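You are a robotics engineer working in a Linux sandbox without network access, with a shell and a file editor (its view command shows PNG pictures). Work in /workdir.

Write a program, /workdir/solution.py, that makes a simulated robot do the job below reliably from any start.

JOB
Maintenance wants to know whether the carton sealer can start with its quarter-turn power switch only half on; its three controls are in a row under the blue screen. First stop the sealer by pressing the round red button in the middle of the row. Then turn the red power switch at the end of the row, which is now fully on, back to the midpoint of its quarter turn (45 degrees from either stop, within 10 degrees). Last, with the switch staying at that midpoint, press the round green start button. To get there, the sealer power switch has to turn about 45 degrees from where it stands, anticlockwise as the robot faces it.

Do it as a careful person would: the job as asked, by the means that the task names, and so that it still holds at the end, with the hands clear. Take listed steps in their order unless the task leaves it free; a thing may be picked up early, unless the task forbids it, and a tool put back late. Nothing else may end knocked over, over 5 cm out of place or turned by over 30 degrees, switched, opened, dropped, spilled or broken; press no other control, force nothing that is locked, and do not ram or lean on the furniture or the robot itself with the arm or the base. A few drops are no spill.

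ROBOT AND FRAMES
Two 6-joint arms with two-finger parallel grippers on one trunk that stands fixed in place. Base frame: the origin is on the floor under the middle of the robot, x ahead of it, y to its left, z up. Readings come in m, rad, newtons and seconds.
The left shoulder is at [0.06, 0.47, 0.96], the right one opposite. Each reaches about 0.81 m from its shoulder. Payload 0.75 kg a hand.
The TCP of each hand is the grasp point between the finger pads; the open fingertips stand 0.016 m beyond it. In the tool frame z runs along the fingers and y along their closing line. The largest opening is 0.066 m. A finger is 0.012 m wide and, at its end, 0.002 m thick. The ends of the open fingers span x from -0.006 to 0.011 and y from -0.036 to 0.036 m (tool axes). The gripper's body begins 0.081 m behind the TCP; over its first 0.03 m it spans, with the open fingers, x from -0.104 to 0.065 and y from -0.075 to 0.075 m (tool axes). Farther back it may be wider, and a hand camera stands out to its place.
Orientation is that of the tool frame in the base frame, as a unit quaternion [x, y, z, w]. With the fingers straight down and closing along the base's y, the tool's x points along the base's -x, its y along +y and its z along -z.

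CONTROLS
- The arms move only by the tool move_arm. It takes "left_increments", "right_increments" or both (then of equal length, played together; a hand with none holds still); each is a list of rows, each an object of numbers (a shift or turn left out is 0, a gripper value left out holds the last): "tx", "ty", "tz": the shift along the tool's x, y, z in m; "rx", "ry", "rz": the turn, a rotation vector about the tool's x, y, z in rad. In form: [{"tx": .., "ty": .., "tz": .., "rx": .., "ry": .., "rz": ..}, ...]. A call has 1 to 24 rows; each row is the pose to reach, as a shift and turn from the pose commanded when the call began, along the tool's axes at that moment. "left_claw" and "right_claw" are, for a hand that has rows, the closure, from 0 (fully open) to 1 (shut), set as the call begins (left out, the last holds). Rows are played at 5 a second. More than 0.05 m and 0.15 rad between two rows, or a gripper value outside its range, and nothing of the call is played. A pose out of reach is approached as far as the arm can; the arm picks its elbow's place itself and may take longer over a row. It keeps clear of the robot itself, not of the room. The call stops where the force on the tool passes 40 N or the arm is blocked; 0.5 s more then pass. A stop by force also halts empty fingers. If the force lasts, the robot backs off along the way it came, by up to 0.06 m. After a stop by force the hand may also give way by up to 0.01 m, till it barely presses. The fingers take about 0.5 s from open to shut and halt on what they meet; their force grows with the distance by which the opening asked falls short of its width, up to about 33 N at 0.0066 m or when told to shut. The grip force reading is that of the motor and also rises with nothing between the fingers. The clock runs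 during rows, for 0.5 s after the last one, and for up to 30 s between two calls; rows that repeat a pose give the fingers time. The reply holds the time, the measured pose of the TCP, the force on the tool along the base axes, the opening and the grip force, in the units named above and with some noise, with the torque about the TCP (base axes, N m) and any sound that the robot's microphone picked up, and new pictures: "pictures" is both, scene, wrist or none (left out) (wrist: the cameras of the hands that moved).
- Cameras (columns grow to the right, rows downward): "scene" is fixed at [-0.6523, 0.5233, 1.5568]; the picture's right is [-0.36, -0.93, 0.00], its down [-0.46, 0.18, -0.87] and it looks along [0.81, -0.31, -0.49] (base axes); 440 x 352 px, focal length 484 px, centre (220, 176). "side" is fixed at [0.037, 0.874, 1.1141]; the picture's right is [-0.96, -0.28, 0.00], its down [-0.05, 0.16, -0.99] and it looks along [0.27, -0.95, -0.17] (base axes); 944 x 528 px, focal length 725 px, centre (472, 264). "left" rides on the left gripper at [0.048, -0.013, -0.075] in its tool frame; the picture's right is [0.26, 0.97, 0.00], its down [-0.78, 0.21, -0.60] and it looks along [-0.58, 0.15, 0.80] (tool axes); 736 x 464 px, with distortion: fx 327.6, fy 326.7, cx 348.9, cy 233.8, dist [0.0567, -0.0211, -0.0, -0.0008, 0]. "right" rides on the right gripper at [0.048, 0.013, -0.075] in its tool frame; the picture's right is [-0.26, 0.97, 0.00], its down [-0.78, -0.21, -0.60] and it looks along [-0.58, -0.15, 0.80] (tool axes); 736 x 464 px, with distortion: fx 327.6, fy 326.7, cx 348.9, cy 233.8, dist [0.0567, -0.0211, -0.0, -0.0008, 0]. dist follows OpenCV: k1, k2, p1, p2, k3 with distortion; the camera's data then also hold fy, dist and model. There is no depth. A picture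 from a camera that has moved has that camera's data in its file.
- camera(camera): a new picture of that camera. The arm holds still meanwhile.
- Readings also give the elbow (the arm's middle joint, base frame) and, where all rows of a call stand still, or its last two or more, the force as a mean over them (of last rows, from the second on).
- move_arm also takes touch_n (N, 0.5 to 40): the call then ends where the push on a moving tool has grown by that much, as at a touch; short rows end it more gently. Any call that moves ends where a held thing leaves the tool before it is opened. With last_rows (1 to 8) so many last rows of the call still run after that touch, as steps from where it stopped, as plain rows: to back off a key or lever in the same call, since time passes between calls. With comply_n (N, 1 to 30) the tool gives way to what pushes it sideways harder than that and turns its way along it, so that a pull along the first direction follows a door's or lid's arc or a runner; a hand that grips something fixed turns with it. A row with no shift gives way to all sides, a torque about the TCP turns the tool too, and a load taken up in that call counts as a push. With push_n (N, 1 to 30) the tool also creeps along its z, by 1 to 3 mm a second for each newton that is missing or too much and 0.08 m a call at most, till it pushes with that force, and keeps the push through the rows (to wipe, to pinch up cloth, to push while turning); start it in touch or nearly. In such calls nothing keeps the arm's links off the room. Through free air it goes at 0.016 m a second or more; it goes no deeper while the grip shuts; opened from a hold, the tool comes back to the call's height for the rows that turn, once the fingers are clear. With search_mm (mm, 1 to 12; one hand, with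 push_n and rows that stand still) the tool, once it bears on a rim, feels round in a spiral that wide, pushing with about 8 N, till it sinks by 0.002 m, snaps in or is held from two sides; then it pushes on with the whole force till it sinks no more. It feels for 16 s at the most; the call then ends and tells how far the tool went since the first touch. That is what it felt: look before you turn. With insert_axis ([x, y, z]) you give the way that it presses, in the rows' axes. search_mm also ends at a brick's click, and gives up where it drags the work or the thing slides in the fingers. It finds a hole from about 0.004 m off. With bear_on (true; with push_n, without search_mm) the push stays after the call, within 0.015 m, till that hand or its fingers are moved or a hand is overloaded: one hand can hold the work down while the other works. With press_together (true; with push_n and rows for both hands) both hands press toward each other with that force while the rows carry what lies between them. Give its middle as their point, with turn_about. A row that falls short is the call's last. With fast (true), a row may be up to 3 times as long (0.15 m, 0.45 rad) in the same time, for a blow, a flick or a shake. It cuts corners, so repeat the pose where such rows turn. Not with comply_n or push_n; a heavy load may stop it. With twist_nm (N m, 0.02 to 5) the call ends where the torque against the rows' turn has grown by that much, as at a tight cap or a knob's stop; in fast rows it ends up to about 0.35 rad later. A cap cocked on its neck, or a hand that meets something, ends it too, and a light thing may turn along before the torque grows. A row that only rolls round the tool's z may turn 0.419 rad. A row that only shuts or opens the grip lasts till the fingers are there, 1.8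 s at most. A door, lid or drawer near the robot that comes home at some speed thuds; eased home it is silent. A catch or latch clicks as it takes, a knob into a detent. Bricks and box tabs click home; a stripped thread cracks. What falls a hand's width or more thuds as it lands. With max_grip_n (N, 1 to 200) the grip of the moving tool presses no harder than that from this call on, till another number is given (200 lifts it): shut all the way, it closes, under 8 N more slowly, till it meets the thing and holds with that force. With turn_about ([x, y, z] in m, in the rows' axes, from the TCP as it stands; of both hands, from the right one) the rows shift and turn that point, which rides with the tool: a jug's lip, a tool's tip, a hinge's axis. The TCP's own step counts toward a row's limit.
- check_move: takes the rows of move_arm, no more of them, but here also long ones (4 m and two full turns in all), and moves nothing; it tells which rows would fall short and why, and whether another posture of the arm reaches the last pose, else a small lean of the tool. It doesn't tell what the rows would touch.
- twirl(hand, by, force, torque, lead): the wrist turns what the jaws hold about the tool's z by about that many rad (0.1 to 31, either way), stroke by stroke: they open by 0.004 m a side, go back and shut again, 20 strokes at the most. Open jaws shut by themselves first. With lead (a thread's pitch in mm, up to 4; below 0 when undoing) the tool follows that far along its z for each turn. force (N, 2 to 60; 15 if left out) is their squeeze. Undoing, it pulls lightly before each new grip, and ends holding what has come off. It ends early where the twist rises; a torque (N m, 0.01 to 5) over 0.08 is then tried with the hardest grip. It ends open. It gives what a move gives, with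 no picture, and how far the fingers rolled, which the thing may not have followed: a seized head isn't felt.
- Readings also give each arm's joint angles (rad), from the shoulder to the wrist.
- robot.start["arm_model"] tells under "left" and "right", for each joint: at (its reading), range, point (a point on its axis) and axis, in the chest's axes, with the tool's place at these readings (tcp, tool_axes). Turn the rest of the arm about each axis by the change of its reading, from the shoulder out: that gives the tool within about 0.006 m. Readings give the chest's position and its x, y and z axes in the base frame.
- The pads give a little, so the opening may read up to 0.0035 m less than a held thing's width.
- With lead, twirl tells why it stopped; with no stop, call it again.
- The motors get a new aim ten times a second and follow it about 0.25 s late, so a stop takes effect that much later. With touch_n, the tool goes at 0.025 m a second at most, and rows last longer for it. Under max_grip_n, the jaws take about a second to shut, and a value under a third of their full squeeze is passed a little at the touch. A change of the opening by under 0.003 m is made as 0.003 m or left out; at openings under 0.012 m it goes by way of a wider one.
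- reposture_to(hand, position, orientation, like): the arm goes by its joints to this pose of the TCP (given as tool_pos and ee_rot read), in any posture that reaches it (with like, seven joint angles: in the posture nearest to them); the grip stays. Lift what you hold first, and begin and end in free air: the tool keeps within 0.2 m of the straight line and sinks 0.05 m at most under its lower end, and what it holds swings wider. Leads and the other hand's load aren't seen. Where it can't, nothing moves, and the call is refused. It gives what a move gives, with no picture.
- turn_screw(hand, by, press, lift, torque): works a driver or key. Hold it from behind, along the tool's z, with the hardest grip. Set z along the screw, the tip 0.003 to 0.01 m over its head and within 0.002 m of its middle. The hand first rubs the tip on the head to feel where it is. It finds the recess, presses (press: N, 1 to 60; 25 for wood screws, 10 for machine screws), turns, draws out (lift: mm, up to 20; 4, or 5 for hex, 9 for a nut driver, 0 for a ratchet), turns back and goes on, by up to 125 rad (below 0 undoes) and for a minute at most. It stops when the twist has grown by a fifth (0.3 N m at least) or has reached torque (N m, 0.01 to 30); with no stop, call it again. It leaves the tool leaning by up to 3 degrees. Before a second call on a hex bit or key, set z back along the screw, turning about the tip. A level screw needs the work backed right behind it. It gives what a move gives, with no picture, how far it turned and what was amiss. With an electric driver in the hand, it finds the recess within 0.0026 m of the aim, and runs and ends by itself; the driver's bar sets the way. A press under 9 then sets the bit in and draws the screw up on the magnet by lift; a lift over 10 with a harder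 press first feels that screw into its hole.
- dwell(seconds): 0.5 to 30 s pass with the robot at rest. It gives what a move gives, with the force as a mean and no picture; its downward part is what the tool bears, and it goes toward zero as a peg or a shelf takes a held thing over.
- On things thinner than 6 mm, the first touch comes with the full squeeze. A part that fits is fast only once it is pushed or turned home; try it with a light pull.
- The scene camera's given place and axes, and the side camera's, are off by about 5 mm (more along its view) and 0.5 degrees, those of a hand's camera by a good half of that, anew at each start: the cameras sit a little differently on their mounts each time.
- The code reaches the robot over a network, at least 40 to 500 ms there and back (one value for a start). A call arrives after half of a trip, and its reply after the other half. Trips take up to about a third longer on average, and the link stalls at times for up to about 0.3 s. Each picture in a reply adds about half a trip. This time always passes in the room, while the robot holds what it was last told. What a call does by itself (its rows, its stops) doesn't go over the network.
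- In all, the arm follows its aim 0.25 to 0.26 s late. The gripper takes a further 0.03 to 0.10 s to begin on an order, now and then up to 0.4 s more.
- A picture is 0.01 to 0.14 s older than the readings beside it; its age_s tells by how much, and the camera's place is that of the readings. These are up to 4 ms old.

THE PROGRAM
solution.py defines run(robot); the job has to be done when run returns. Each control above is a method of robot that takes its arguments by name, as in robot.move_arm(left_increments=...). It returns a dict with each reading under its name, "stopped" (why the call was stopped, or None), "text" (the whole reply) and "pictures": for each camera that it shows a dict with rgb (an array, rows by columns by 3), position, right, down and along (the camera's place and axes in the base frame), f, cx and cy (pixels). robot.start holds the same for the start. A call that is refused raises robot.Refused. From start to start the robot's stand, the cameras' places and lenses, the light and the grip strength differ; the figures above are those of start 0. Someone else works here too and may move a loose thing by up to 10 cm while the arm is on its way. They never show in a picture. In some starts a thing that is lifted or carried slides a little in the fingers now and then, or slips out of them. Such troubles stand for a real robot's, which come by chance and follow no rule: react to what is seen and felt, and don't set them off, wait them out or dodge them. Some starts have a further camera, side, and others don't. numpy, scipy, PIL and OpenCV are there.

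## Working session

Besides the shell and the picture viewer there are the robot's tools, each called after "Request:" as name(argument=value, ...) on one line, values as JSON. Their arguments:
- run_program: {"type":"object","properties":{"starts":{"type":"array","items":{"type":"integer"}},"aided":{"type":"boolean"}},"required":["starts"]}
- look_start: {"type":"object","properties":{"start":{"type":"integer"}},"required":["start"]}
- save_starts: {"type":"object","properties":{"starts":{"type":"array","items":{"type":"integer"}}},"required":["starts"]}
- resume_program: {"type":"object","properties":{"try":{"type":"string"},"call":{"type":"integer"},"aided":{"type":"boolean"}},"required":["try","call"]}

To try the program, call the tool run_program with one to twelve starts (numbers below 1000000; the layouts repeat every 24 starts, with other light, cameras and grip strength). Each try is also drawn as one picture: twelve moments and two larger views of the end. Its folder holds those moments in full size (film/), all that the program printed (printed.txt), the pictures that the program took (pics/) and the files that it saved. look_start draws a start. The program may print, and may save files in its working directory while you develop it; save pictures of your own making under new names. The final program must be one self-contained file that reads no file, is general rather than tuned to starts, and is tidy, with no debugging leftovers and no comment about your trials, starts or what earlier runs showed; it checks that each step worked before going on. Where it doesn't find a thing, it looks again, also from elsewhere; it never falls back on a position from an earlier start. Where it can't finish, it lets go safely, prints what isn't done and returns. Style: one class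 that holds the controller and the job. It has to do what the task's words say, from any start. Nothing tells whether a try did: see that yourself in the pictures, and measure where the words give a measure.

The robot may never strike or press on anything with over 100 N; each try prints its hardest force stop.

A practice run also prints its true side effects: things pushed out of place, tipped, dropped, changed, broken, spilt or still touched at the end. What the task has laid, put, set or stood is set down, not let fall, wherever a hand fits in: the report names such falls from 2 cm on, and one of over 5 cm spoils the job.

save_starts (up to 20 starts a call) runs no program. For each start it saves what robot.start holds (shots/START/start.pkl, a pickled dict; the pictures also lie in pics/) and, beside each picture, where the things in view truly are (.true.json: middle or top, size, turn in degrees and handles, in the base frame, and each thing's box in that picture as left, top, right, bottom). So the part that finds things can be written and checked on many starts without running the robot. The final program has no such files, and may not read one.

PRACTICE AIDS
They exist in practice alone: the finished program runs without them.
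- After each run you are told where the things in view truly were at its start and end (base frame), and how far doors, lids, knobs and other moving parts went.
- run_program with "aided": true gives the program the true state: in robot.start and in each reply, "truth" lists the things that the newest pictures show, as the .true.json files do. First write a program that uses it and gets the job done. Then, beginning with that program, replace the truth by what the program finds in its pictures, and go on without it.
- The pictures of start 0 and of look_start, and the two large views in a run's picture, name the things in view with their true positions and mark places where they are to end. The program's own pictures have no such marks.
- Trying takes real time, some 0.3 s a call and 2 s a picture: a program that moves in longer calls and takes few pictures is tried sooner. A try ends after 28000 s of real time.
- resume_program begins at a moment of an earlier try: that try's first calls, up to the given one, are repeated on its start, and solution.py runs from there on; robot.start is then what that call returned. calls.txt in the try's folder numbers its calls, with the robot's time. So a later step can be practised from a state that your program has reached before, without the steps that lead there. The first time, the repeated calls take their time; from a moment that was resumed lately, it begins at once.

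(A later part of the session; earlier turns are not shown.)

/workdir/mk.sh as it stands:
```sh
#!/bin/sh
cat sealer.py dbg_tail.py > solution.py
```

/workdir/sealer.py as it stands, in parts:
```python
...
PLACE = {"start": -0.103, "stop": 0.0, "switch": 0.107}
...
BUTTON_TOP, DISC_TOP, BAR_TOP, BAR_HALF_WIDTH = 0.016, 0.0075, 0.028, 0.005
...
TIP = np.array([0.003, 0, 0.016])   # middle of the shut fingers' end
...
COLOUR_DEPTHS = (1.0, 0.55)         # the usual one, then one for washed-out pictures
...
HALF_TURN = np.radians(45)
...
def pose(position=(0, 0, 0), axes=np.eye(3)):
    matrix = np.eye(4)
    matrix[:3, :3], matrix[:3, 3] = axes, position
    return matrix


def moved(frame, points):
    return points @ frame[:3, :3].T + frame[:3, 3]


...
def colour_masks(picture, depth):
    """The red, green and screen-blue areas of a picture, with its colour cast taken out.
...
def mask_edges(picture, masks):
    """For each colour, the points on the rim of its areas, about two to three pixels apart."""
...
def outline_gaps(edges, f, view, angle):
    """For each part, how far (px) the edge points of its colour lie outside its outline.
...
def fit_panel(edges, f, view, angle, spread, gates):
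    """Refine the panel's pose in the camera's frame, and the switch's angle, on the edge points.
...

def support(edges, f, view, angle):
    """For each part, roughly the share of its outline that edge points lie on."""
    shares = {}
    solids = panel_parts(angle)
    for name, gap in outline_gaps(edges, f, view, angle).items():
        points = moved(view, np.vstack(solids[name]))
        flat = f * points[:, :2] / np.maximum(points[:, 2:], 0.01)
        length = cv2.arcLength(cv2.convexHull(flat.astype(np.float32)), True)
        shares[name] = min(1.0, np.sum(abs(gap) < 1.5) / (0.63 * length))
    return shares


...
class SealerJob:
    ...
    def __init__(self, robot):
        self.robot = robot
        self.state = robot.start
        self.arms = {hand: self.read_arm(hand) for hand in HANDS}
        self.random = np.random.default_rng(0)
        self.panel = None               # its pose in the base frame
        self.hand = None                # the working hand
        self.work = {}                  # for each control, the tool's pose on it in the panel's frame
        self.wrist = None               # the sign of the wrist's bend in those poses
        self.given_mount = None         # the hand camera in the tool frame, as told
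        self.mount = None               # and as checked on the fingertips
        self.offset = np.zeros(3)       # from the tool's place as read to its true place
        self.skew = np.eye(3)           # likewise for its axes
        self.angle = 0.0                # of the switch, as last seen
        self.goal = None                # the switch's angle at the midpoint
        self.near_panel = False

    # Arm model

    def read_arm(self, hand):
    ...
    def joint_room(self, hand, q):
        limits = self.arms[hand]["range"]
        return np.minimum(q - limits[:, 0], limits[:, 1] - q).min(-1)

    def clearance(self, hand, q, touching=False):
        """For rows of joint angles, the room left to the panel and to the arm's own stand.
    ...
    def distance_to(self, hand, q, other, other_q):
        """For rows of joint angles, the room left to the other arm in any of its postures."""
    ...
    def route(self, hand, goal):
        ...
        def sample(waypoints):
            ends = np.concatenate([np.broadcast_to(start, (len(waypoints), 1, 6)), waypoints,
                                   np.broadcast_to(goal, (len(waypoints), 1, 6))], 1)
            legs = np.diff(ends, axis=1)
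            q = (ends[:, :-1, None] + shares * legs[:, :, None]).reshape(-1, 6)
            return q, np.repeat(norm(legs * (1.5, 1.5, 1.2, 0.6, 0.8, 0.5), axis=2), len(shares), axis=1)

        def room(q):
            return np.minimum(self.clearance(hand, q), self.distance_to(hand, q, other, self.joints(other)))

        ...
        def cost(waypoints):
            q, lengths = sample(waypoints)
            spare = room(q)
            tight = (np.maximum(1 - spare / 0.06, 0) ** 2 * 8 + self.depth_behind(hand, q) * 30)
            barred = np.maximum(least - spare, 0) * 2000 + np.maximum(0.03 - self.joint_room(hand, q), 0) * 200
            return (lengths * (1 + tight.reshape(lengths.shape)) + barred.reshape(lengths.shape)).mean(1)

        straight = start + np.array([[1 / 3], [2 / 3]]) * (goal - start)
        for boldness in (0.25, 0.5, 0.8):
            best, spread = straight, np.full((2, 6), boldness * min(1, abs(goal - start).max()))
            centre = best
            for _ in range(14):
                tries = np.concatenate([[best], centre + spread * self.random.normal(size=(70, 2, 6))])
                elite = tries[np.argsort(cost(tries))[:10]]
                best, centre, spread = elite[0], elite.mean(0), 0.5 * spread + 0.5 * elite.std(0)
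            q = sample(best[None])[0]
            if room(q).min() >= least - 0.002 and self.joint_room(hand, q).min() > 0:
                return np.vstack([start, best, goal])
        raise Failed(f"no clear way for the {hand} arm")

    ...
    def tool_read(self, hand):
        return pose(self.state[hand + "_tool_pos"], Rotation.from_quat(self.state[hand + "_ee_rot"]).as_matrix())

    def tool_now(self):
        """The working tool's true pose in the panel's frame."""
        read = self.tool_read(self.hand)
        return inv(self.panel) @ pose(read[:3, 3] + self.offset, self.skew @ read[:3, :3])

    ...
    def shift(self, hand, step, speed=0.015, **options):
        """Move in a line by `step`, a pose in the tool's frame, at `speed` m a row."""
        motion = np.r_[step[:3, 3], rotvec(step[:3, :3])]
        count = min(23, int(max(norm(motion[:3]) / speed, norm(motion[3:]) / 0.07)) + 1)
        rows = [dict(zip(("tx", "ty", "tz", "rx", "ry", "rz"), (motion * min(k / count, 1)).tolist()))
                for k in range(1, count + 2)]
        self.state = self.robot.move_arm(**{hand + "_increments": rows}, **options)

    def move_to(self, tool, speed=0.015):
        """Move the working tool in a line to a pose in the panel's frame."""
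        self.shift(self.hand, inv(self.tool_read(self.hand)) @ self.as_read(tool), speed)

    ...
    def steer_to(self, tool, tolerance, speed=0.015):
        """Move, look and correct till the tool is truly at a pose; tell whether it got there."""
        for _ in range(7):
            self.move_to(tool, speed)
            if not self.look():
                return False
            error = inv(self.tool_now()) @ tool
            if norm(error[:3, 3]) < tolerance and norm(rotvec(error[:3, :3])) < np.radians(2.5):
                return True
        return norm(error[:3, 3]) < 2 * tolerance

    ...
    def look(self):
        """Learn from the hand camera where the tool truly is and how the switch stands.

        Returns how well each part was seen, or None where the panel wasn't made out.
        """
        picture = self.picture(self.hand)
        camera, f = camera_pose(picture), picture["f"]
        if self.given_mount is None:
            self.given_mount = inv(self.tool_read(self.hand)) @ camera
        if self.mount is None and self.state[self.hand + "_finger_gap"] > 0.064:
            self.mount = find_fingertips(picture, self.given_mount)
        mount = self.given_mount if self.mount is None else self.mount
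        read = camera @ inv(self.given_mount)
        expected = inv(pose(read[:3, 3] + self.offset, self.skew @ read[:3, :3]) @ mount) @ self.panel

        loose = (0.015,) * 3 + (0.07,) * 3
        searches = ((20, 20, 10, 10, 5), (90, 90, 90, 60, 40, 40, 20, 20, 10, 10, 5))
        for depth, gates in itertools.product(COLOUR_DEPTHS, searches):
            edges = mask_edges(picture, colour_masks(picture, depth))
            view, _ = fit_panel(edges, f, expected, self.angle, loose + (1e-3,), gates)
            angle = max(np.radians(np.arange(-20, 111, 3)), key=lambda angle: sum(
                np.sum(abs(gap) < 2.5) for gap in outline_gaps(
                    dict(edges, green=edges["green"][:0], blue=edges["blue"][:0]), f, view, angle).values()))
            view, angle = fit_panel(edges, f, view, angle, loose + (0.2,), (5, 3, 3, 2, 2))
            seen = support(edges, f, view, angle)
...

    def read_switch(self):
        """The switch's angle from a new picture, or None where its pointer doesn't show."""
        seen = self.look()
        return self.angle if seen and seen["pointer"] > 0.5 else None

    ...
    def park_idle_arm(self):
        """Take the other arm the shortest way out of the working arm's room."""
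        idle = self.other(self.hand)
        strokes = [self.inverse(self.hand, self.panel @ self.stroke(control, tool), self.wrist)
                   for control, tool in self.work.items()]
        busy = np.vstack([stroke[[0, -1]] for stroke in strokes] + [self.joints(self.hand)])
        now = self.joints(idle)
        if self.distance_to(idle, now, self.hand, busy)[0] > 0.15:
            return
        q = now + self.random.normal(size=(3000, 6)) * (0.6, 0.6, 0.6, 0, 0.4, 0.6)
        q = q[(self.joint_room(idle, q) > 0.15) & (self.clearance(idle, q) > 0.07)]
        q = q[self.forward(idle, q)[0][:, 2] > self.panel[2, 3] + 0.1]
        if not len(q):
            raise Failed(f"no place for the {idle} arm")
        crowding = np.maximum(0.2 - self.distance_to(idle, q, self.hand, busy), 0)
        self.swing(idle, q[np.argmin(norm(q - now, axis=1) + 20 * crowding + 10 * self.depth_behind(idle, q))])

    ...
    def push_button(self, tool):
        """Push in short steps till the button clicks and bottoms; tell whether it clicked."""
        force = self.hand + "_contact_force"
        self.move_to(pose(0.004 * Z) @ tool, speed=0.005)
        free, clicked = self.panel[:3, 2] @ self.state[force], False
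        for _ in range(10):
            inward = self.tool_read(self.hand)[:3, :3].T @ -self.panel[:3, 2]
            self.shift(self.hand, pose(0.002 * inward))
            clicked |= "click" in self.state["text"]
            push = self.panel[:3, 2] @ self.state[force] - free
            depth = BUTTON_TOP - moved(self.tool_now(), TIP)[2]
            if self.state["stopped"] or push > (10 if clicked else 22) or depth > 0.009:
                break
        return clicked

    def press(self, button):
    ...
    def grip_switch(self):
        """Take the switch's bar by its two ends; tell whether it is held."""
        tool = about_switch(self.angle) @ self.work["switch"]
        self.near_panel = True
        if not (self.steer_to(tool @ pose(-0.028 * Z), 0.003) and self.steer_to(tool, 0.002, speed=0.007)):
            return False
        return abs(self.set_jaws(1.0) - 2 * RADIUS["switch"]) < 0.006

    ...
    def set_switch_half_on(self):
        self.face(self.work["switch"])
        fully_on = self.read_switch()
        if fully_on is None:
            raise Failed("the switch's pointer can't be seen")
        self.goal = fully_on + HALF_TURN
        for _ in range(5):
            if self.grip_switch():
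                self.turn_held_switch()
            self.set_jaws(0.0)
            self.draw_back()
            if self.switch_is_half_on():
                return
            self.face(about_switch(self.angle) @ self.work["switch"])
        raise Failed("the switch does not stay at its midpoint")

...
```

View /workdir/z.png

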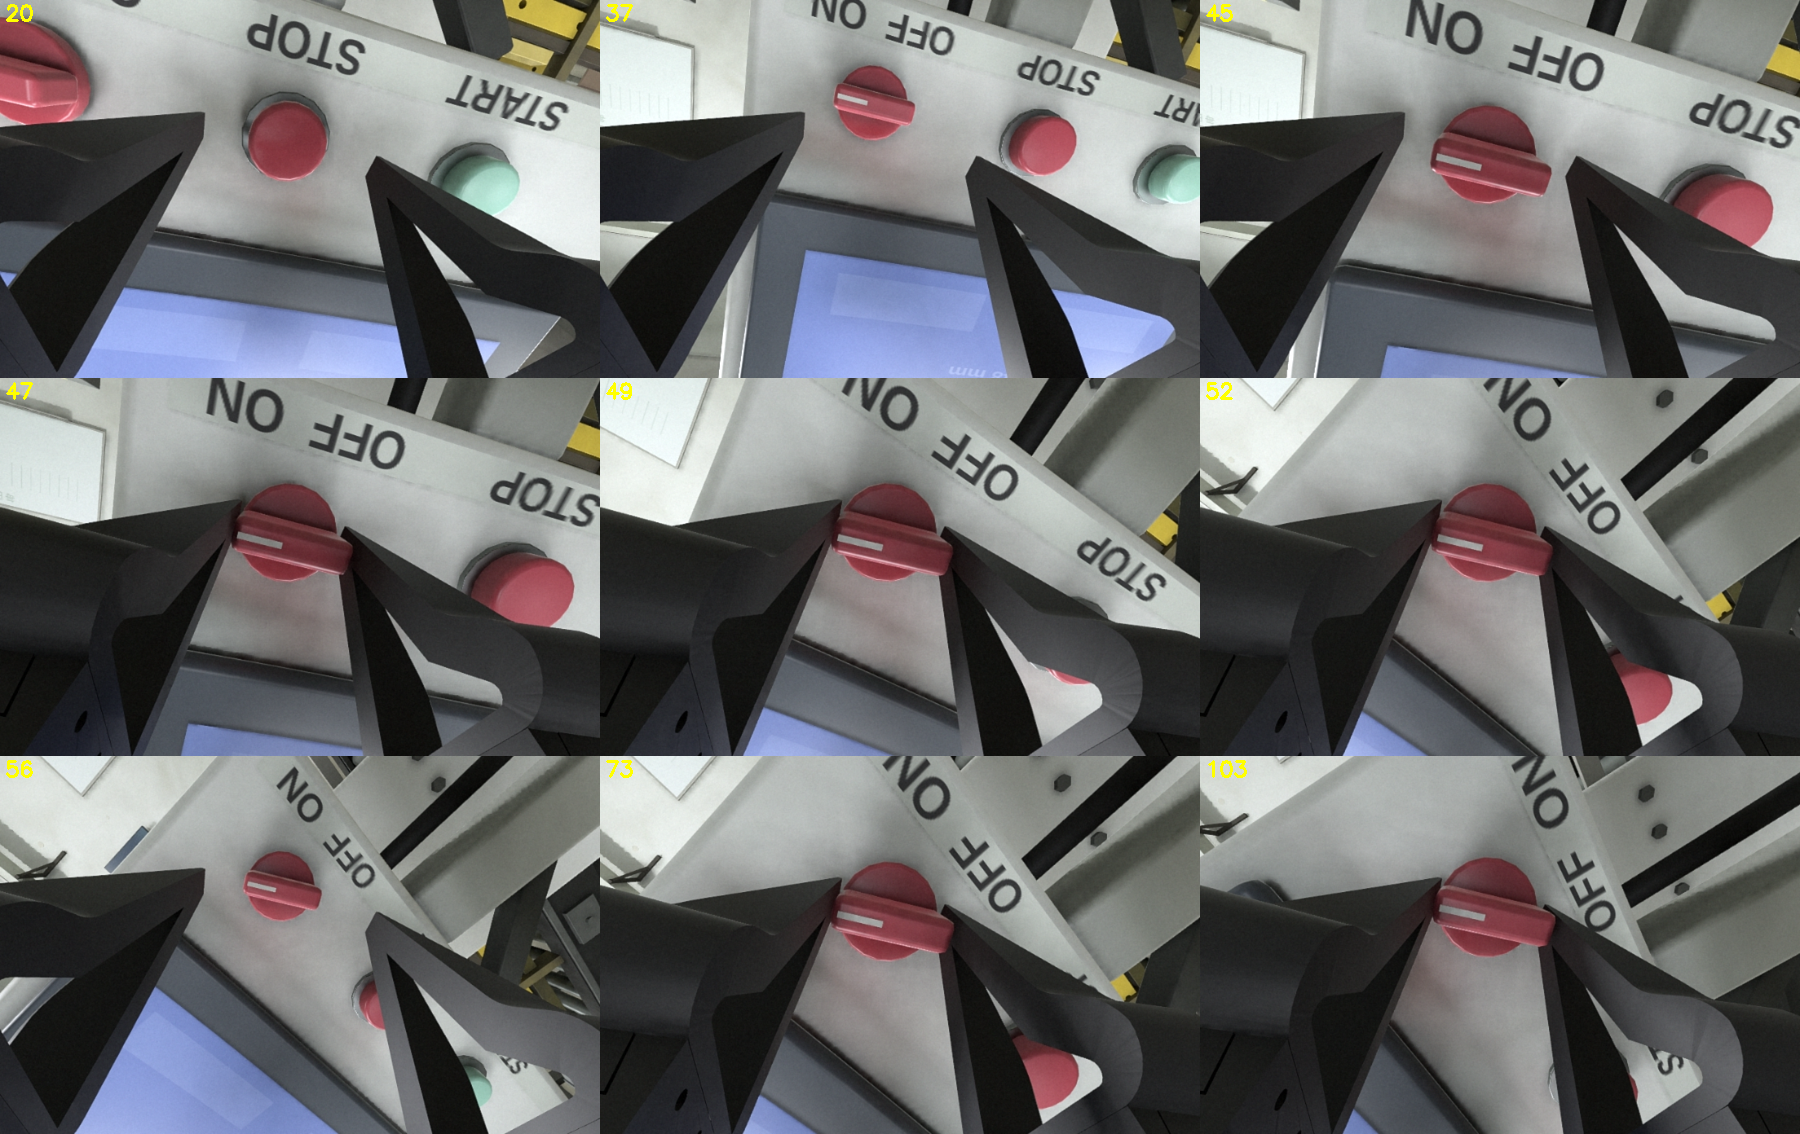

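```bash
cd /workdir && python3 - <<'E'
s=open('sealer.py').read()
old=s[s.index("        loose = (0.015,) * 3 + (0.07,) * 3\n"):s.index("    def read_switch(self):")]
new='''        spread = (0.015,) * 3 + (0.004 if self.near_panel else 0.07,) * 3
        searches = ((20, 20, 10, 10, 5), (90, 90, 90, 60, 40, 40, 20, 20, 10, 10, 5))
        for depth, gates in itertools.product(COLOUR_DEPTHS, searches):
            edges = mask_edges(picture, colour_masks(picture, depth))
            view, _ = fit_panel(edges, f, expected, self.angle, spread + (1e-3,), gates)
            view, angle = fit_panel(edges, f, view, rough_angle(edges, f, view), spread + (0.2,), (5, 3, 3, 2, 2))
            seen = support(edges, f, view, angle)
            controls = sorted(seen[name] for name in PLACE)
            if controls[2] > 0.55 and (self.near_panel or controls[1] > 0.35 or seen["screen"] > 0.05):
                true = self.panel @ inv(mount @ view)
                self.offset, self.skew = true[:3, 3] - read[:3, 3], true[:3, :3] @ read[:3, :3].T
                if seen["pointer"] > 0.5:
                    self.angle = angle
                return seen
        return None

'''
s=s.replace(old,new)
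s=s.replace('''        Returns how well each part was seen, or None where the panel wasn't made out.
''','''        Near the panel the fingers hide much of it; there one control will do, and the tool's axes
        are kept much as they were found farther out. Returns how well each part was seen, or None
        where the panel wasn't made out.
''')
s=s.replace('''def support(edges''','''def rough_angle(edges, f, view):
    """The switch's angle at which most red edge points lie on its outlines."""
    red = dict(edges, green=np.zeros((0, 2)), blue=np.zeros((0, 2)))
    return max(np.radians(np.arange(-20, 111, 3)), key=lambda angle: sum(
        np.sum(abs(gap) < 2.5) for gap in outline_gaps(red, f, view, angle).values()))


def support(edges''')
s=s.replace('''            q = sample(best[None])[0]
            if room(q).min() >= least - 0.002 and self.joint_room(hand, q).min() > 0:
                return np.vstack([start, best, goal])
''','''            direct = cost(straight[None])[0] < 1.1 * cost(best[None])[0]
            q = sample((straight if direct else best)[None])[0]
            if room(q).min() >= least - 0.002 and self.joint_room(hand, q).min() > 0:
                return np.array([start, goal] if direct else [start, *best, goal])
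''')
s=s.replace('''        self.near_panel = False

    # Arm model''','''        self.near_panel = False
        self.clicks = 0                 # heard so far

    # Arm model''')
s=s.replace('''        self.state = self.robot.move_arm(**{hand + "_increments": rows}, **options)
''','''        self.state = self.robot.move_arm(**{hand + "_increments": rows}, **options)
        self.clicks += "click" in self.state["text"]
''')
s=s.replace('''        force = self.hand + "_contact_force"
        self.move_to(pose(0.004 * Z) @ tool, speed=0.005)
        free, clicked = self.panel[:3, 2] @ self.state[force], False
        for _ in range(10):
            inward = self.tool_read(self.hand)[:3, :3].T @ -self.panel[:3, 2]
            self.shift(self.hand, pose(0.002 * inward))
            clicked |= "click" in self.state["text"]
            push = self.panel[:3, 2] @ self.state[force] - free
            depth = BUTTON_TOP - moved(self.tool_now(), TIP)[2]
            if self.state["stopped"] or push > (10 if clicked else 22) or depth > 0.009:
                break
        return clicked
''','''        force, before = self.hand + "_contact_force", self.clicks
        self.move_to(pose(0.004 * Z) @ tool, speed=0.005)
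        free = self.panel[:3, 2] @ self.state[force]
        for _ in range(10):
            clicked = self.clicks > before
            inward = self.tool_read(self.hand)[:3, :3].T @ -self.panel[:3, 2]
            self.shift(self.hand, pose(0.002 * inward))
            push = self.panel[:3, 2] @ self.state[force] - free
            depth = BUTTON_TOP - moved(self.tool_now(), TIP)[2]
            if self.state["stopped"] or push > (10 if clicked else 22) or depth > 0.009:
                break
        return self.clicks > before
''')
s=s.replace('''        self.goal = fully_on + HALF_TURN
''','''        self.goal = np.clip(fully_on, -0.05, 0.05) + HALF_TURN
''')
s=s.replace("self.steer_to(tool, 0.002, speed=0.007)","self.steer_to(tool, 0.003, speed=0.007)")
s=s.replace("< np.radians(2.5):","< np.radians(3):")
s=s.replace('''        if self.distance_to(idle, now, self.hand, busy)[0] > 0.15:
''','''        if self.distance_to(idle, now, self.hand, busy)[0] > 0.15 and self.clearance(idle, now)[0] > 0.03:
''')
open('sealer.py','w').write(s)
E
./mk.sh; python3 -c "import solution"
```

```text
(no output)
```

Request:
run_program(starts=[1,2,5,4])

```text
start 1: the program ran to its end; ended at 92 s after 81 calls; force stops 0; side effects: none; picture: runs/009_start1/film.png
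truly, at the start (base frame, m): sealer stop button middle [0.309, 0.315, 0.885], slid to -0.0 (shut 0.0, open 0.004); sealer power switch middle [0.305, 0.208, 0.885], turned to 90.0 degrees (shut 0.0, open 90.0); sealer start button middle [0.309, 0.418, 0.885], slid to -0.0 (shut 0.0, open 0.004)
truly, at the end (base frame, m): sealer stop button middle [0.309, 0.315, 0.885], slid to -0.0 (shut 0.0, open 0.004); sealer power switch middle [0.305, 0.208, 0.885], turned to 44.2 degrees (shut 0.0, open 90.0); sealer start button middle [0.309, 0.418, 0.885], slid to -0.0 (shut 0.0, open 0.004)
truly, parts that move: sealer stop button slides from 0 (shut) to 4 (open) mm: -0 at the start, -0 to 4 on the way, -0 at the end; sealer power switch turns from 0 (shut) to 90 (open) degrees: 90 at the start, 44.2 to 90 on the way, 44.2 at the end; sealer start button slides from 0 (shut) to 4 (open) mm: -0 at the start, -0 to 4 on the way, -0 at the end
7.7 -3.  43.1] [ 0.6 -1.3 -0.3] -> tip [-99.6   4.7  27.9] F [-1.4 -3.3  7. ]   
   look t=66.3 tip [-99.5   1.8  29.6] pitch 34.1 yaw 0.4 roll 0.2 off [ 2.8 -0.8  1.6] skew [-0.3  1.5 -0.8] ang 46.4 1.00 0.34 0.00 0.00 0.09 F [-1.4 -3.3  7. ] gap 65.9 
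  shift [1.4 3.6 0.8] [0.3 0.9 0.5] -> tip [-103.4   -3.3   30.1] F [  4.  -13.4  -5.3]   
   look t=67.7 tip [-103.3   -3.6   29.9] pitch 35.2 yaw 0.7 roll -0.3 off [ 2.9 -0.9  1.2] skew [-0.4  1.2 -0.7] ang 46.4 1.00 0.27 0.00 0.00 0.05 F [  4.  -13.4  -5.3] gap 65.9 
  shift [-2.8 -0.1 -2.1] [ 0.6 -0.2 -0. ] -> tip [-103.3   -0.6   30.6] F [  4.4 -11.   -4.8]   
   look t=69.2 tip [-103.2   -0.4   30.6] pitch 35.1 yaw -0.5 roll -0.3 off [ 2.9 -0.9  1.4] skew [-0.4  1.1 -0.9] ang 46.4 1.00 0.28 0.00 0.00 0.07 F [  4.4 -11.   -4.8] gap 65.9 
  jaws 1.0 gap 0.0 F [ 8.9 -8.4 -2.7] 
  shift [-6.6 -0.6  8.7] [-0.4 -0.2 -0.6] -> tip [-105.2   -0.8   23.5] F [-11.5   5.5  -0.5]   
  shift [-1.1 -0.   1.7] [0. 0. 0.] -> tip [-104.7   -1.1   20.9] F [-11.4   5.6  -0.2]   
  shift [-1.1 -0.   1.7] [0. 0. 0.] -> tip [-104.7   -1.3   19.5] F [-14.1   4.8   0.5]   
  shift [-1.1 -0.   1.7] [0. 0. 0.] -> tip [-104.7   -1.5   17.3] F [-15.5   4.9   0.8]  CLICK ['heard: click']
  shift [-1.1 -0.   1.7] [0. 0. 0.] -> tip [-104.9   -1.6   16.3] F [-22.2   6.3   3. ]   
  shift [ 11.2   0.2 -16.6] [-0.  0. -0.] -> tip [-101.7   -0.1   31.2] F [10.8 -7.1 -2.9]   
  shift [  3.4   3.8 -38.3] [-0.1 -0.   0.6] -> tip [-105.9   20.    65.1] F [ 8.3 -9.5 -0.6]   
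  jaws 0.0 gap 65.9 F [3.1 5.3 2.8] 
The start button clicked.
swing left [ 91.3  12.8 139.6 100.9 -74.4 -29. ]
   reached [ 0.2 -0.  -0.2  0.2  0.5 -0.2] t=88.6
   look t=88.6 tip [109.2  13.6  63.3] pitch 20.0 yaw -0.2 roll 0.6 off [ 3.6 -1.3  0.5] skew [-0.7  0.6 -0.7] ang 49.0 0.45 0.79 0.95 1.00 0.28 F [-0.2 -4.7  5.2] gap 65.9 
  shift [-2.4  2.2  0.3] [-0.2 -0.   0.5] -> tip [106.5  13.5  60.8] F [-0.1 -4.8 -0.3]   
   look t=90.0 tip [106.4  13.3  60.4] pitch 19.6 yaw 0.5 roll -0.5 off [ 4.  -1.3  0.3] skew [-0.6  0.5 -0.6] ang 48.3 0.42 0.80 0.93 1.00 0.27 F [-0.1 -4.8 -0.3] gap 65.9 
  shift [ -2.5   0.5 -42.5] [ 0.5  0.4 -0.3] -> tip [101.   24.8  98.7] F [  2.    2.2 -10.1]   
   look t=91.9 tip [101.1  25.3  98.4] pitch 19.9 yaw 0.9 roll -1.9 off [ 4.3 -1.4  0.8] skew [-0.6  0.7 -0.5] ang 47.3 0.75 0.84 1.00 0.97 0.40 F [  2.    2.2 -10.1] gap 65.9 
The switch stands 46.5 degrees back from fully on.
Done: sealer stopped, power switch half on, START pressed.

start 2: the program ran to its end; ended at 169 s after 147 calls; force stops 0; side effects: none; picture: runs/009_start2/film.png
truly, at the start (base frame, m): sealer stop button middle [0.477, -0.031, 0.885], slid to -0.0 (shut 0.0, open 0.004); sealer power switch middle [0.398, -0.104, 0.885], turned to 90.0 degrees (shut 0.0, open 90.0); sealer start button middle [0.549, 0.041, 0.885], slid to -0.0 (shut 0.0, open 0.004)
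truly, at the end (base frame, m): sealer stop button middle [0.477, -0.031, 0.885], slid to -0.0 (shut 0.0, open 0.004); sealer power switch middle [0.398, -0.104, 0.885], turned to 48.8 degrees (shut 0.0, open 90.0); sealer start button middle [0.549, 0.041, 0.885], slid to -0.0 (shut 0.0, open 0.004)
truly, parts that move: sealer stop button slides from 0 (shut) to 4 (open) mm: -0 at the start, -0 to 4 on the way, -0 at the end; sealer power switch turns from 0 (shut) to 90 (open) degrees: 90 at the start, 46.5 to 90 on the way, 48.8 at the end; sealer start button slides from 0 (shut) to 4 (open) mm: -0 at the start, -0 to 4 on the way, -0 at the end
8.5   68.9] F [-8.8  6.   6.4]   
   look t=140.9 tip [-101.5   16.5   66.8] pitch 12.9 yaw -0.9 roll 0.1 off [ 0.7  5.2 -1.8] skew [ 0.8  1.3 -2.4] ang 42.5 0.70 0.80 0.00 0.00 0.21 F [-8.8  6.   6.4] gap 65.9 
  shift [ 8.3  0.2 39.5] [-0.9  2.1 -0.1] -> tip [-105.9    1.1   30.3] F [-9.8  9.4  4.3]   
   look t=143.0 tip [-104.1    1.3   30.8] pitch 15.0 yaw 0.6 roll 0.1 off [-1.1  4.2 -1.5] skew [ 1.2  1.7 -1.8] ang 42.5 0.67 0.55 0.00 0.00 0.12 F [-9.8  9.4  4.3] gap 65.9 
  jaws 1.0 gap 0.0 F [-7.4  6.7  5.1] 
  shift [-1.  -0.6 10.5] [0.6 0.  0.1] -> tip [-102.9    0.3   20.9] F [-11.    9.3   5.3]   
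  shift [-0.5 -0.1  1.9] [0. 0. 0.] -> tip [-103.     1.    18.6] F [-13.3  11.6   6.4]   
  shift [-0.5 -0.1  1.9] [0. 0. 0.] -> tip [-103.3    1.5   17.2] F [-14.   12.1   6.1]   
  shift [-0.5 -0.1  1.9] [0. 0. 0.] -> tip [-103.1    1.2   15.1] F [-17.   14.4   4.7]  CLICK ['heard: click']
  shift [-0.5 -0.1  1.9] [0. 0. 0.] -> tip [-103.1    0.9   14.5] F [-28.8  24.2  10.2]   
  shift [  4.7   0.7 -19.4] [-0. -0. -0.] -> tip [-100.8  -19.9   32.3] F [ 11.6 -10.9  -9.3]   
  shift [-19.2   3.2 -42.6] [-0.4 -1.8  0.2] -> tip [-103.7    8.8   68.5] F [10.6 -8.8 -8.4]   
  jaws 0.0 gap 65.9 F [10.3 -8.  -8.3] 
The start button clicked.
swing left [ 68.5  34.5 103.5  39.1 -40.7 -26. ]
   reached [-0.1  1.5  0.9 -0.1  0.6  0.1] t=162.1
   look t=162.1 tip [106.1 -10.2  70.8] pitch 17.2 yaw 0.9 roll -0.4 off [-3.5  4.2  0. ] skew [ 0.4  1.6 -0.7] ang 46.4 0.36 0.43 0.93 0.88 0.42 F [-0.6  5.1 -2.3] gap 65.9 
  shift [-22.7  -0.4   1. ] [ 0.8 -2.2 -0.1] -> tip [107.3   1.7  64.4] F [ -1.4  -0.1 -10.4]   
   look t=164.0 tip [107.3   1.8  64.2] pitch 15.6 yaw 0.8 roll -0.5 off [-3.3  4.   0.2] skew [ 0.5  1.7 -0.6] ang 46.1 0.32 0.73 0.93 0.84 0.44 F [ -1.4  -0.1 -10.4] gap 65.9 
  shift [-9.8  0.7 -1.7] [ 0.7 -0.6 -0.3] -> tip [107.   15.4  61.2] F [ 3.3 -9.  -9.8]   
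   look t=165.8 tip [106.5  14.6  61.1] pitch 14.2 yaw -0.5 roll 0.0 off [-2.9  4.3 -0.7] skew [ 0.4  1.4 -0.8] ang 44.5 0.12 0.75 0.90 1.00 0.46 F [ 3.3 -9.  -9.8] gap 65.9 
  shift [  1.5  -0.3 -41.6] [-0.4  0.8 -0.1] -> tip [106.2  25.4  99. ] F [  6.7 -14.1  -8.8]   
   look t=168.1 tip [106.3  24.7  98.3] pitch 13.9 yaw 0.1 roll 0.4 off [-2.6  3.8 -1.6] skew [-0.3  0.8 -0.7] ang 41.9 0.30 0.78 0.99 1.00 0.68 F [  6.7 -14.1  -8.8] gap 65.9 
The switch stands 39.8 degrees back from fully on.
Gave up: the switch has left its midpoint. Not done: stand clear with the switch at its midpoint.

start 5: the program ran to its end; ended at 107 s after 102 calls; force stops 0; side effects: none; picture: runs/009_start5/film.png
truly, at the start (base frame, m): sealer stop button middle [0.409, 0.065, 0.885], slid to -0.0 (shut 0.0, open 0.004); sealer power switch middle [0.405, -0.042, 0.885], turned to 90.0 degrees (shut 0.0, open 90.0); sealer start button middle [0.409, 0.168, 0.885], slid to -0.0 (shut 0.0, open 0.004)
truly, at the end (base frame, m): sealer stop button middle [0.409, 0.065, 0.885], slid to -0.0 (shut 0.0, open 0.004); sealer power switch middle [0.405, -0.042, 0.885], turned to 47.4 degrees (shut 0.0, open 90.0); sealer start button middle [0.409, 0.168, 0.885], slid to -0.0 (shut 0.0, open 0.004)
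truly, parts that move: sealer stop button slides from 0 (shut) to 4 (open) mm: -0 at the start, -0 to 4 on the way, -0 at the end; sealer power switch turns from 0 (shut) to 90 (open) degrees: 90 at the start, 47.4 to 90 on the way, 47.4 at the end; sealer start button slides from 0 (shut) to 4 (open) mm: -0 at the start, -0 to 4 on the way, -0 at the end
3  0.7] -> tip [-104.9   -2.    21.5] F [-5.9  9.6  2.7]   
  shift [-0.4  0.   2. ] [0. 0. 0.] -> tip [-104.2   -1.1   19.3] F [-6.4 11.2  6.4]   
  shift [-0.4  0.   2. ] [0. 0. 0.] -> tip [-103.9   -0.9   18.7] F [-8.5  9.6  4.9]   
  shift [-0.4  0.   2. ] [0. 0. 0.] -> tip [-104.1   -1.    17.3] F [-9.5 11.6  4.9]   
  shift [-0.4  0.   2. ] [0. 0. 0.] -> tip [-104.1   -0.8   15.2] F [-11.   12.8   5.6]  CLICK ['heard: click']
  shift [-0.4  0.   2. ] [0. 0. 0.] -> tip [-103.9   -0.7   14.8] F [-16.3  15.4   5.9]   
  shift [  4.1  -0.3 -19.6] [-0.  0. -0.] -> tip [-100.4   -2.5   28.4] F [ 5.2 -7.1 -2.2]   
  shift [ -2.9   2.3 -41.6] [-0.4  0.1 -0.3] -> tip [-105.3    0.3   70. ] F [  3.8  -8.2 -10.5]   
  jaws 0.0 gap 65.4 F [ 1.9 -3.9 -9.8] 
The start button clicked.
swing left [ 80.5  47.9  72.1  99.1 -72.7 -62.8]
   reached [ 0.2  0.2  1.   0.2 -0.2  0.2] t=99.7
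   look t=99.7 tip [107.1   8.9  61.9] pitch 19.3 yaw -0.1 roll -0.5 off [4.  1.  0.7] skew [-0.3  2.9  0.6] ang 46.0 0.14 0.78 0.99 0.99 0.35 F [-3.4 20.2  3.8] gap 65.4 
  shift [-6.6  0.2 -2.2] [-0.1  0.7 -0.6] -> tip [107.5   6.2  62.4] F [-3.1  9.9  0.3]   
   look t=101.0 tip [107.6   6.3  62.5] pitch 20.1 yaw -0.1 roll -0.6 off [3.9 1.  0.8] skew [-0.3  2.9  0.5] ang 46.6 0.18 0.81 0.96 0.98 0.35 F [-3.1  9.9  0.3] gap 65.4 
  shift [-9.1  0.7 -2.6] [-0.1 -0.1 -0.7] -> tip [107.7   7.6  62.1] F [-1.6  8.9 -3. ]   
   look t=102.3 tip [107.8   7.6  62.3] pitch 20.5 yaw 0.2 roll -1.0 off [3.7 0.9 0.8] skew [-0.3  3.1  0.5] ang 46.6 0.17 0.83 0.94 1.00 0.34 F [-1.6  8.9 -3. ] gap 65.4 
  shift [-7.7  1.1 -2.4] [ 0.2 -0.5 -1. ] -> tip [107.6   8.7  62.4] F [  2.3 -14.   -7.9]   
   look t=103.6 tip [107.5   8.9  62.6] pitch 20.5 yaw 0.1 roll -0.7 off [3.6 1.  1.1] skew [-0.3  3.1  0.5] ang 46.6 0.13 0.83 0.95 0.99 0.35 F [  2.3 -14.   -7.9] gap 65.4 
  shift [-6.4  0.7 -1.7] [ 0.1 -0.5 -0.7] -> tip [107.3  17.3  61.4] F [  2.9 -23.6  -8.8]   
   look t=105.0 tip [107.6  17.3  60.9] pitch 19.9 yaw 0.1 roll 0.5 off [4.  0.6 1.1] skew [-0.4  3.1  0.6] ang 44.4 0.14 0.79 0.94 0.94 0.36 F [  2.9 -23.6  -8.8] gap 65.4 
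  shift [ -0.4   0.4 -40.7] [0.1 0.1 0.6] -> tip [106.5  31.3  98.1] F [  4.1 -23.4  -7.2]   
   look t=106.7 tip [106.3  32.3  97.2] pitch 20.0 yaw 0.1 roll 0.2 off [5.  0.9 2.2] skew [-0.1  3.5  0.6] ang 44.8 0.49 0.99 1.00 1.00 0.45 F [  4.1 -23.4  -7.2] gap 65.4 
The switch stands 43.2 degrees back from fully on.
Done: sealer stopped, power switch half on, START pressed.

start 4: the program ran to its end; ended at 79 s after 64 calls; force stops 0; side effects: none; picture: runs/009_start4/film.png
truly, at the start (base frame, m): sealer stop button middle [0.309, 0.315, 0.885], slid to -0.0 (shut 0.0, open 0.004); sealer power switch middle [0.305, 0.208, 0.885], turned to 90.0 degrees (shut 0.0, open 90.0); sealer start button middle [0.309, 0.418, 0.885], slid to -0.0 (shut 0.0, open 0.004)
truly, at the end (base frame, m): sealer stop button middle [0.309, 0.315, 0.885], slid to -0.0 (shut 0.0, open 0.004); sealer power switch middle [0.305, 0.208, 0.885], turned to 45.4 degrees (shut 0.0, open 90.0); sealer start button middle [0.309, 0.418, 0.885], slid to -0.0 (shut 0.0, open 0.004)
truly, parts that move: sealer stop button slides from 0 (shut) to 4 (open) mm: -0 at the start, -0 to 4 on the way, -0 at the end; sealer power switch turns from 0 (shut) to 90 (open) degrees: 90 at the start, 45.4 to 90 on the way, 45.4 at the end; sealer start button slides from 0 (shut) to 4 (open) mm: -0 at the start, -0 to -0 on the way, -0 at the end
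9  4.4  6.4]   
   look t=49.3 tip [107.9   8.5  35.5] pitch 19.8 yaw 0.4 roll 1.0 off [12.5 -0.1 -8.7] skew [-1.6  3.8  0.6] ang 1.9 0.00 0.78 0.97 0.85 0.32 F [-1.9  4.4  6.4] gap 65.8 
  shift [ 4.2  0.9 27.2] [0.8 0.2 0.1] -> tip [107.9  -2.3  10.7] F [-1.6 -0.1  5. ]   
   look t=51.6 tip [107.1  -2.6  10.7] pitch 19.5 yaw -0.1 roll 1.2 off [12.5  0.6 -9.1] skew [-1.6  3.4  0.9] ang 2.8 0.00 0.36 0.86 0.79 0.12 F [-1.6 -0.1  5. ] gap 65.8 
  jaws 1.0 gap 39.8 F [-1.7  1.7  5.8] 
   look t=53.7 tip [106.8  -3.6  10. ] pitch 19.3 yaw 0.0 roll 1.2 off [12.9  0.6 -9.3] skew [-1.7  3.2  1. ] ang 2.7 0.00 0.43 0.75 0.85 0.12 F [-1.7  1.7  5.8] gap 39.8 
  shift [0.3 1.2 0.1] [  5.3   0.1 -15.1] -> tip [109.   -3.3  10. ] F [-3.9 -6.5  0.9]   
   look t=56.0 tip [108.   -3.6  10. ] pitch 18.0 yaw -4.9 roll 16.8 off [12.9  1.6 -9.7] skew [-2.4  3.2  1.1] ang 17.4 0.00 0.19 0.74 0.95 0.07 F [-3.9 -6.5  0.9] gap 39.8 
  shift [0.2 1.2 0. ] [  5.1   0.2 -15.2] -> tip [110.5  -2.9  10.4] F [ 0.2 -5.1  3.4]   
   look t=58.3 tip [109.1  -3.2  10.2] pitch 16.1 yaw -10.0 roll 33.0 off [ 13.2   2.9 -10. ] skew [-2.3  3.2  1.6] ang 32.9 0.00 0.13 0.92 0.93 0.03 F [ 0.2 -5.1  3.4] gap 39.8 
  shift [ 0.1  0.9 -0. ] [  4.3   0.2 -12.5] -> tip [111.   -2.5  10.8] F [-3.  -3.3  8. ]   
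   look t=60.7 tip [109.8  -2.8   9.9] pitch 13.8 yaw -13.6 roll 46.8 off [ 14.    4.  -10.2] skew [-2.2  3.3  2.1] ang 46.3 0.00 0.00 0.88 0.92 0.01 F [-3.  -3.3  8. ] gap 39.8 
  jaws 0.0 gap 65.8 F [-0.4 -3.3  2.6] 
  shift [  6.3  -0.9 -19. ] [-0. -0.  0.] -> tip [107.8  -4.3  28.4] F [ 2.5 -6.3 -0.4]   
  shift [ -0.8  -2.7 -35.5] [0.3 0.2 0. ] -> tip [100.1  -0.3  61.8] F [  0.6  -9.9 -14. ]   
   look t=66.1 tip [100.3   0.3  63.8] pitch 16.2 yaw -13.8 roll 43.7 off [12.3  3.9 -8.9] skew [0.1 5.  0.9] ang 45.9 0.33 0.91 0.99 0.95 0.09 F [  0.6  -9.9 -14. ] gap 65.8 
The switch stands 44.7 degrees back from fully on.
swing left [ 87.2 -55.4 173.1 115.7 -73.4 -67.1]
   reached [ 1.   1.1 -0.2  0.8 -0.7  1. ] t=73.0
   look: NONE
  shift [-11.3   0.7 -22. ] [ 0.4 -0.4 -0. ] -> tip [-104.2   31.5   62.7] F [  5.  -12.1  -4.6]   
   look: NONE
  shift [-11.1 -31.1 -21.4] [ 0.3 -0.1 -0.3] -> tip [-104.3   31.5   63.1] F [  5.  -10.7  -6. ]   
   look: NONE
  shift [-16.6  28.8 -30.8] [ 0.3 -0.1 -0.4] -> tip [-104.3   31.6   63.1] F [  3.7 -10.2  -5.6]   
   look: NONE
Gave up: the hand's camera doesn't make out the panel. Not done: press START; stand clear with the switch at its midpoint.
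```

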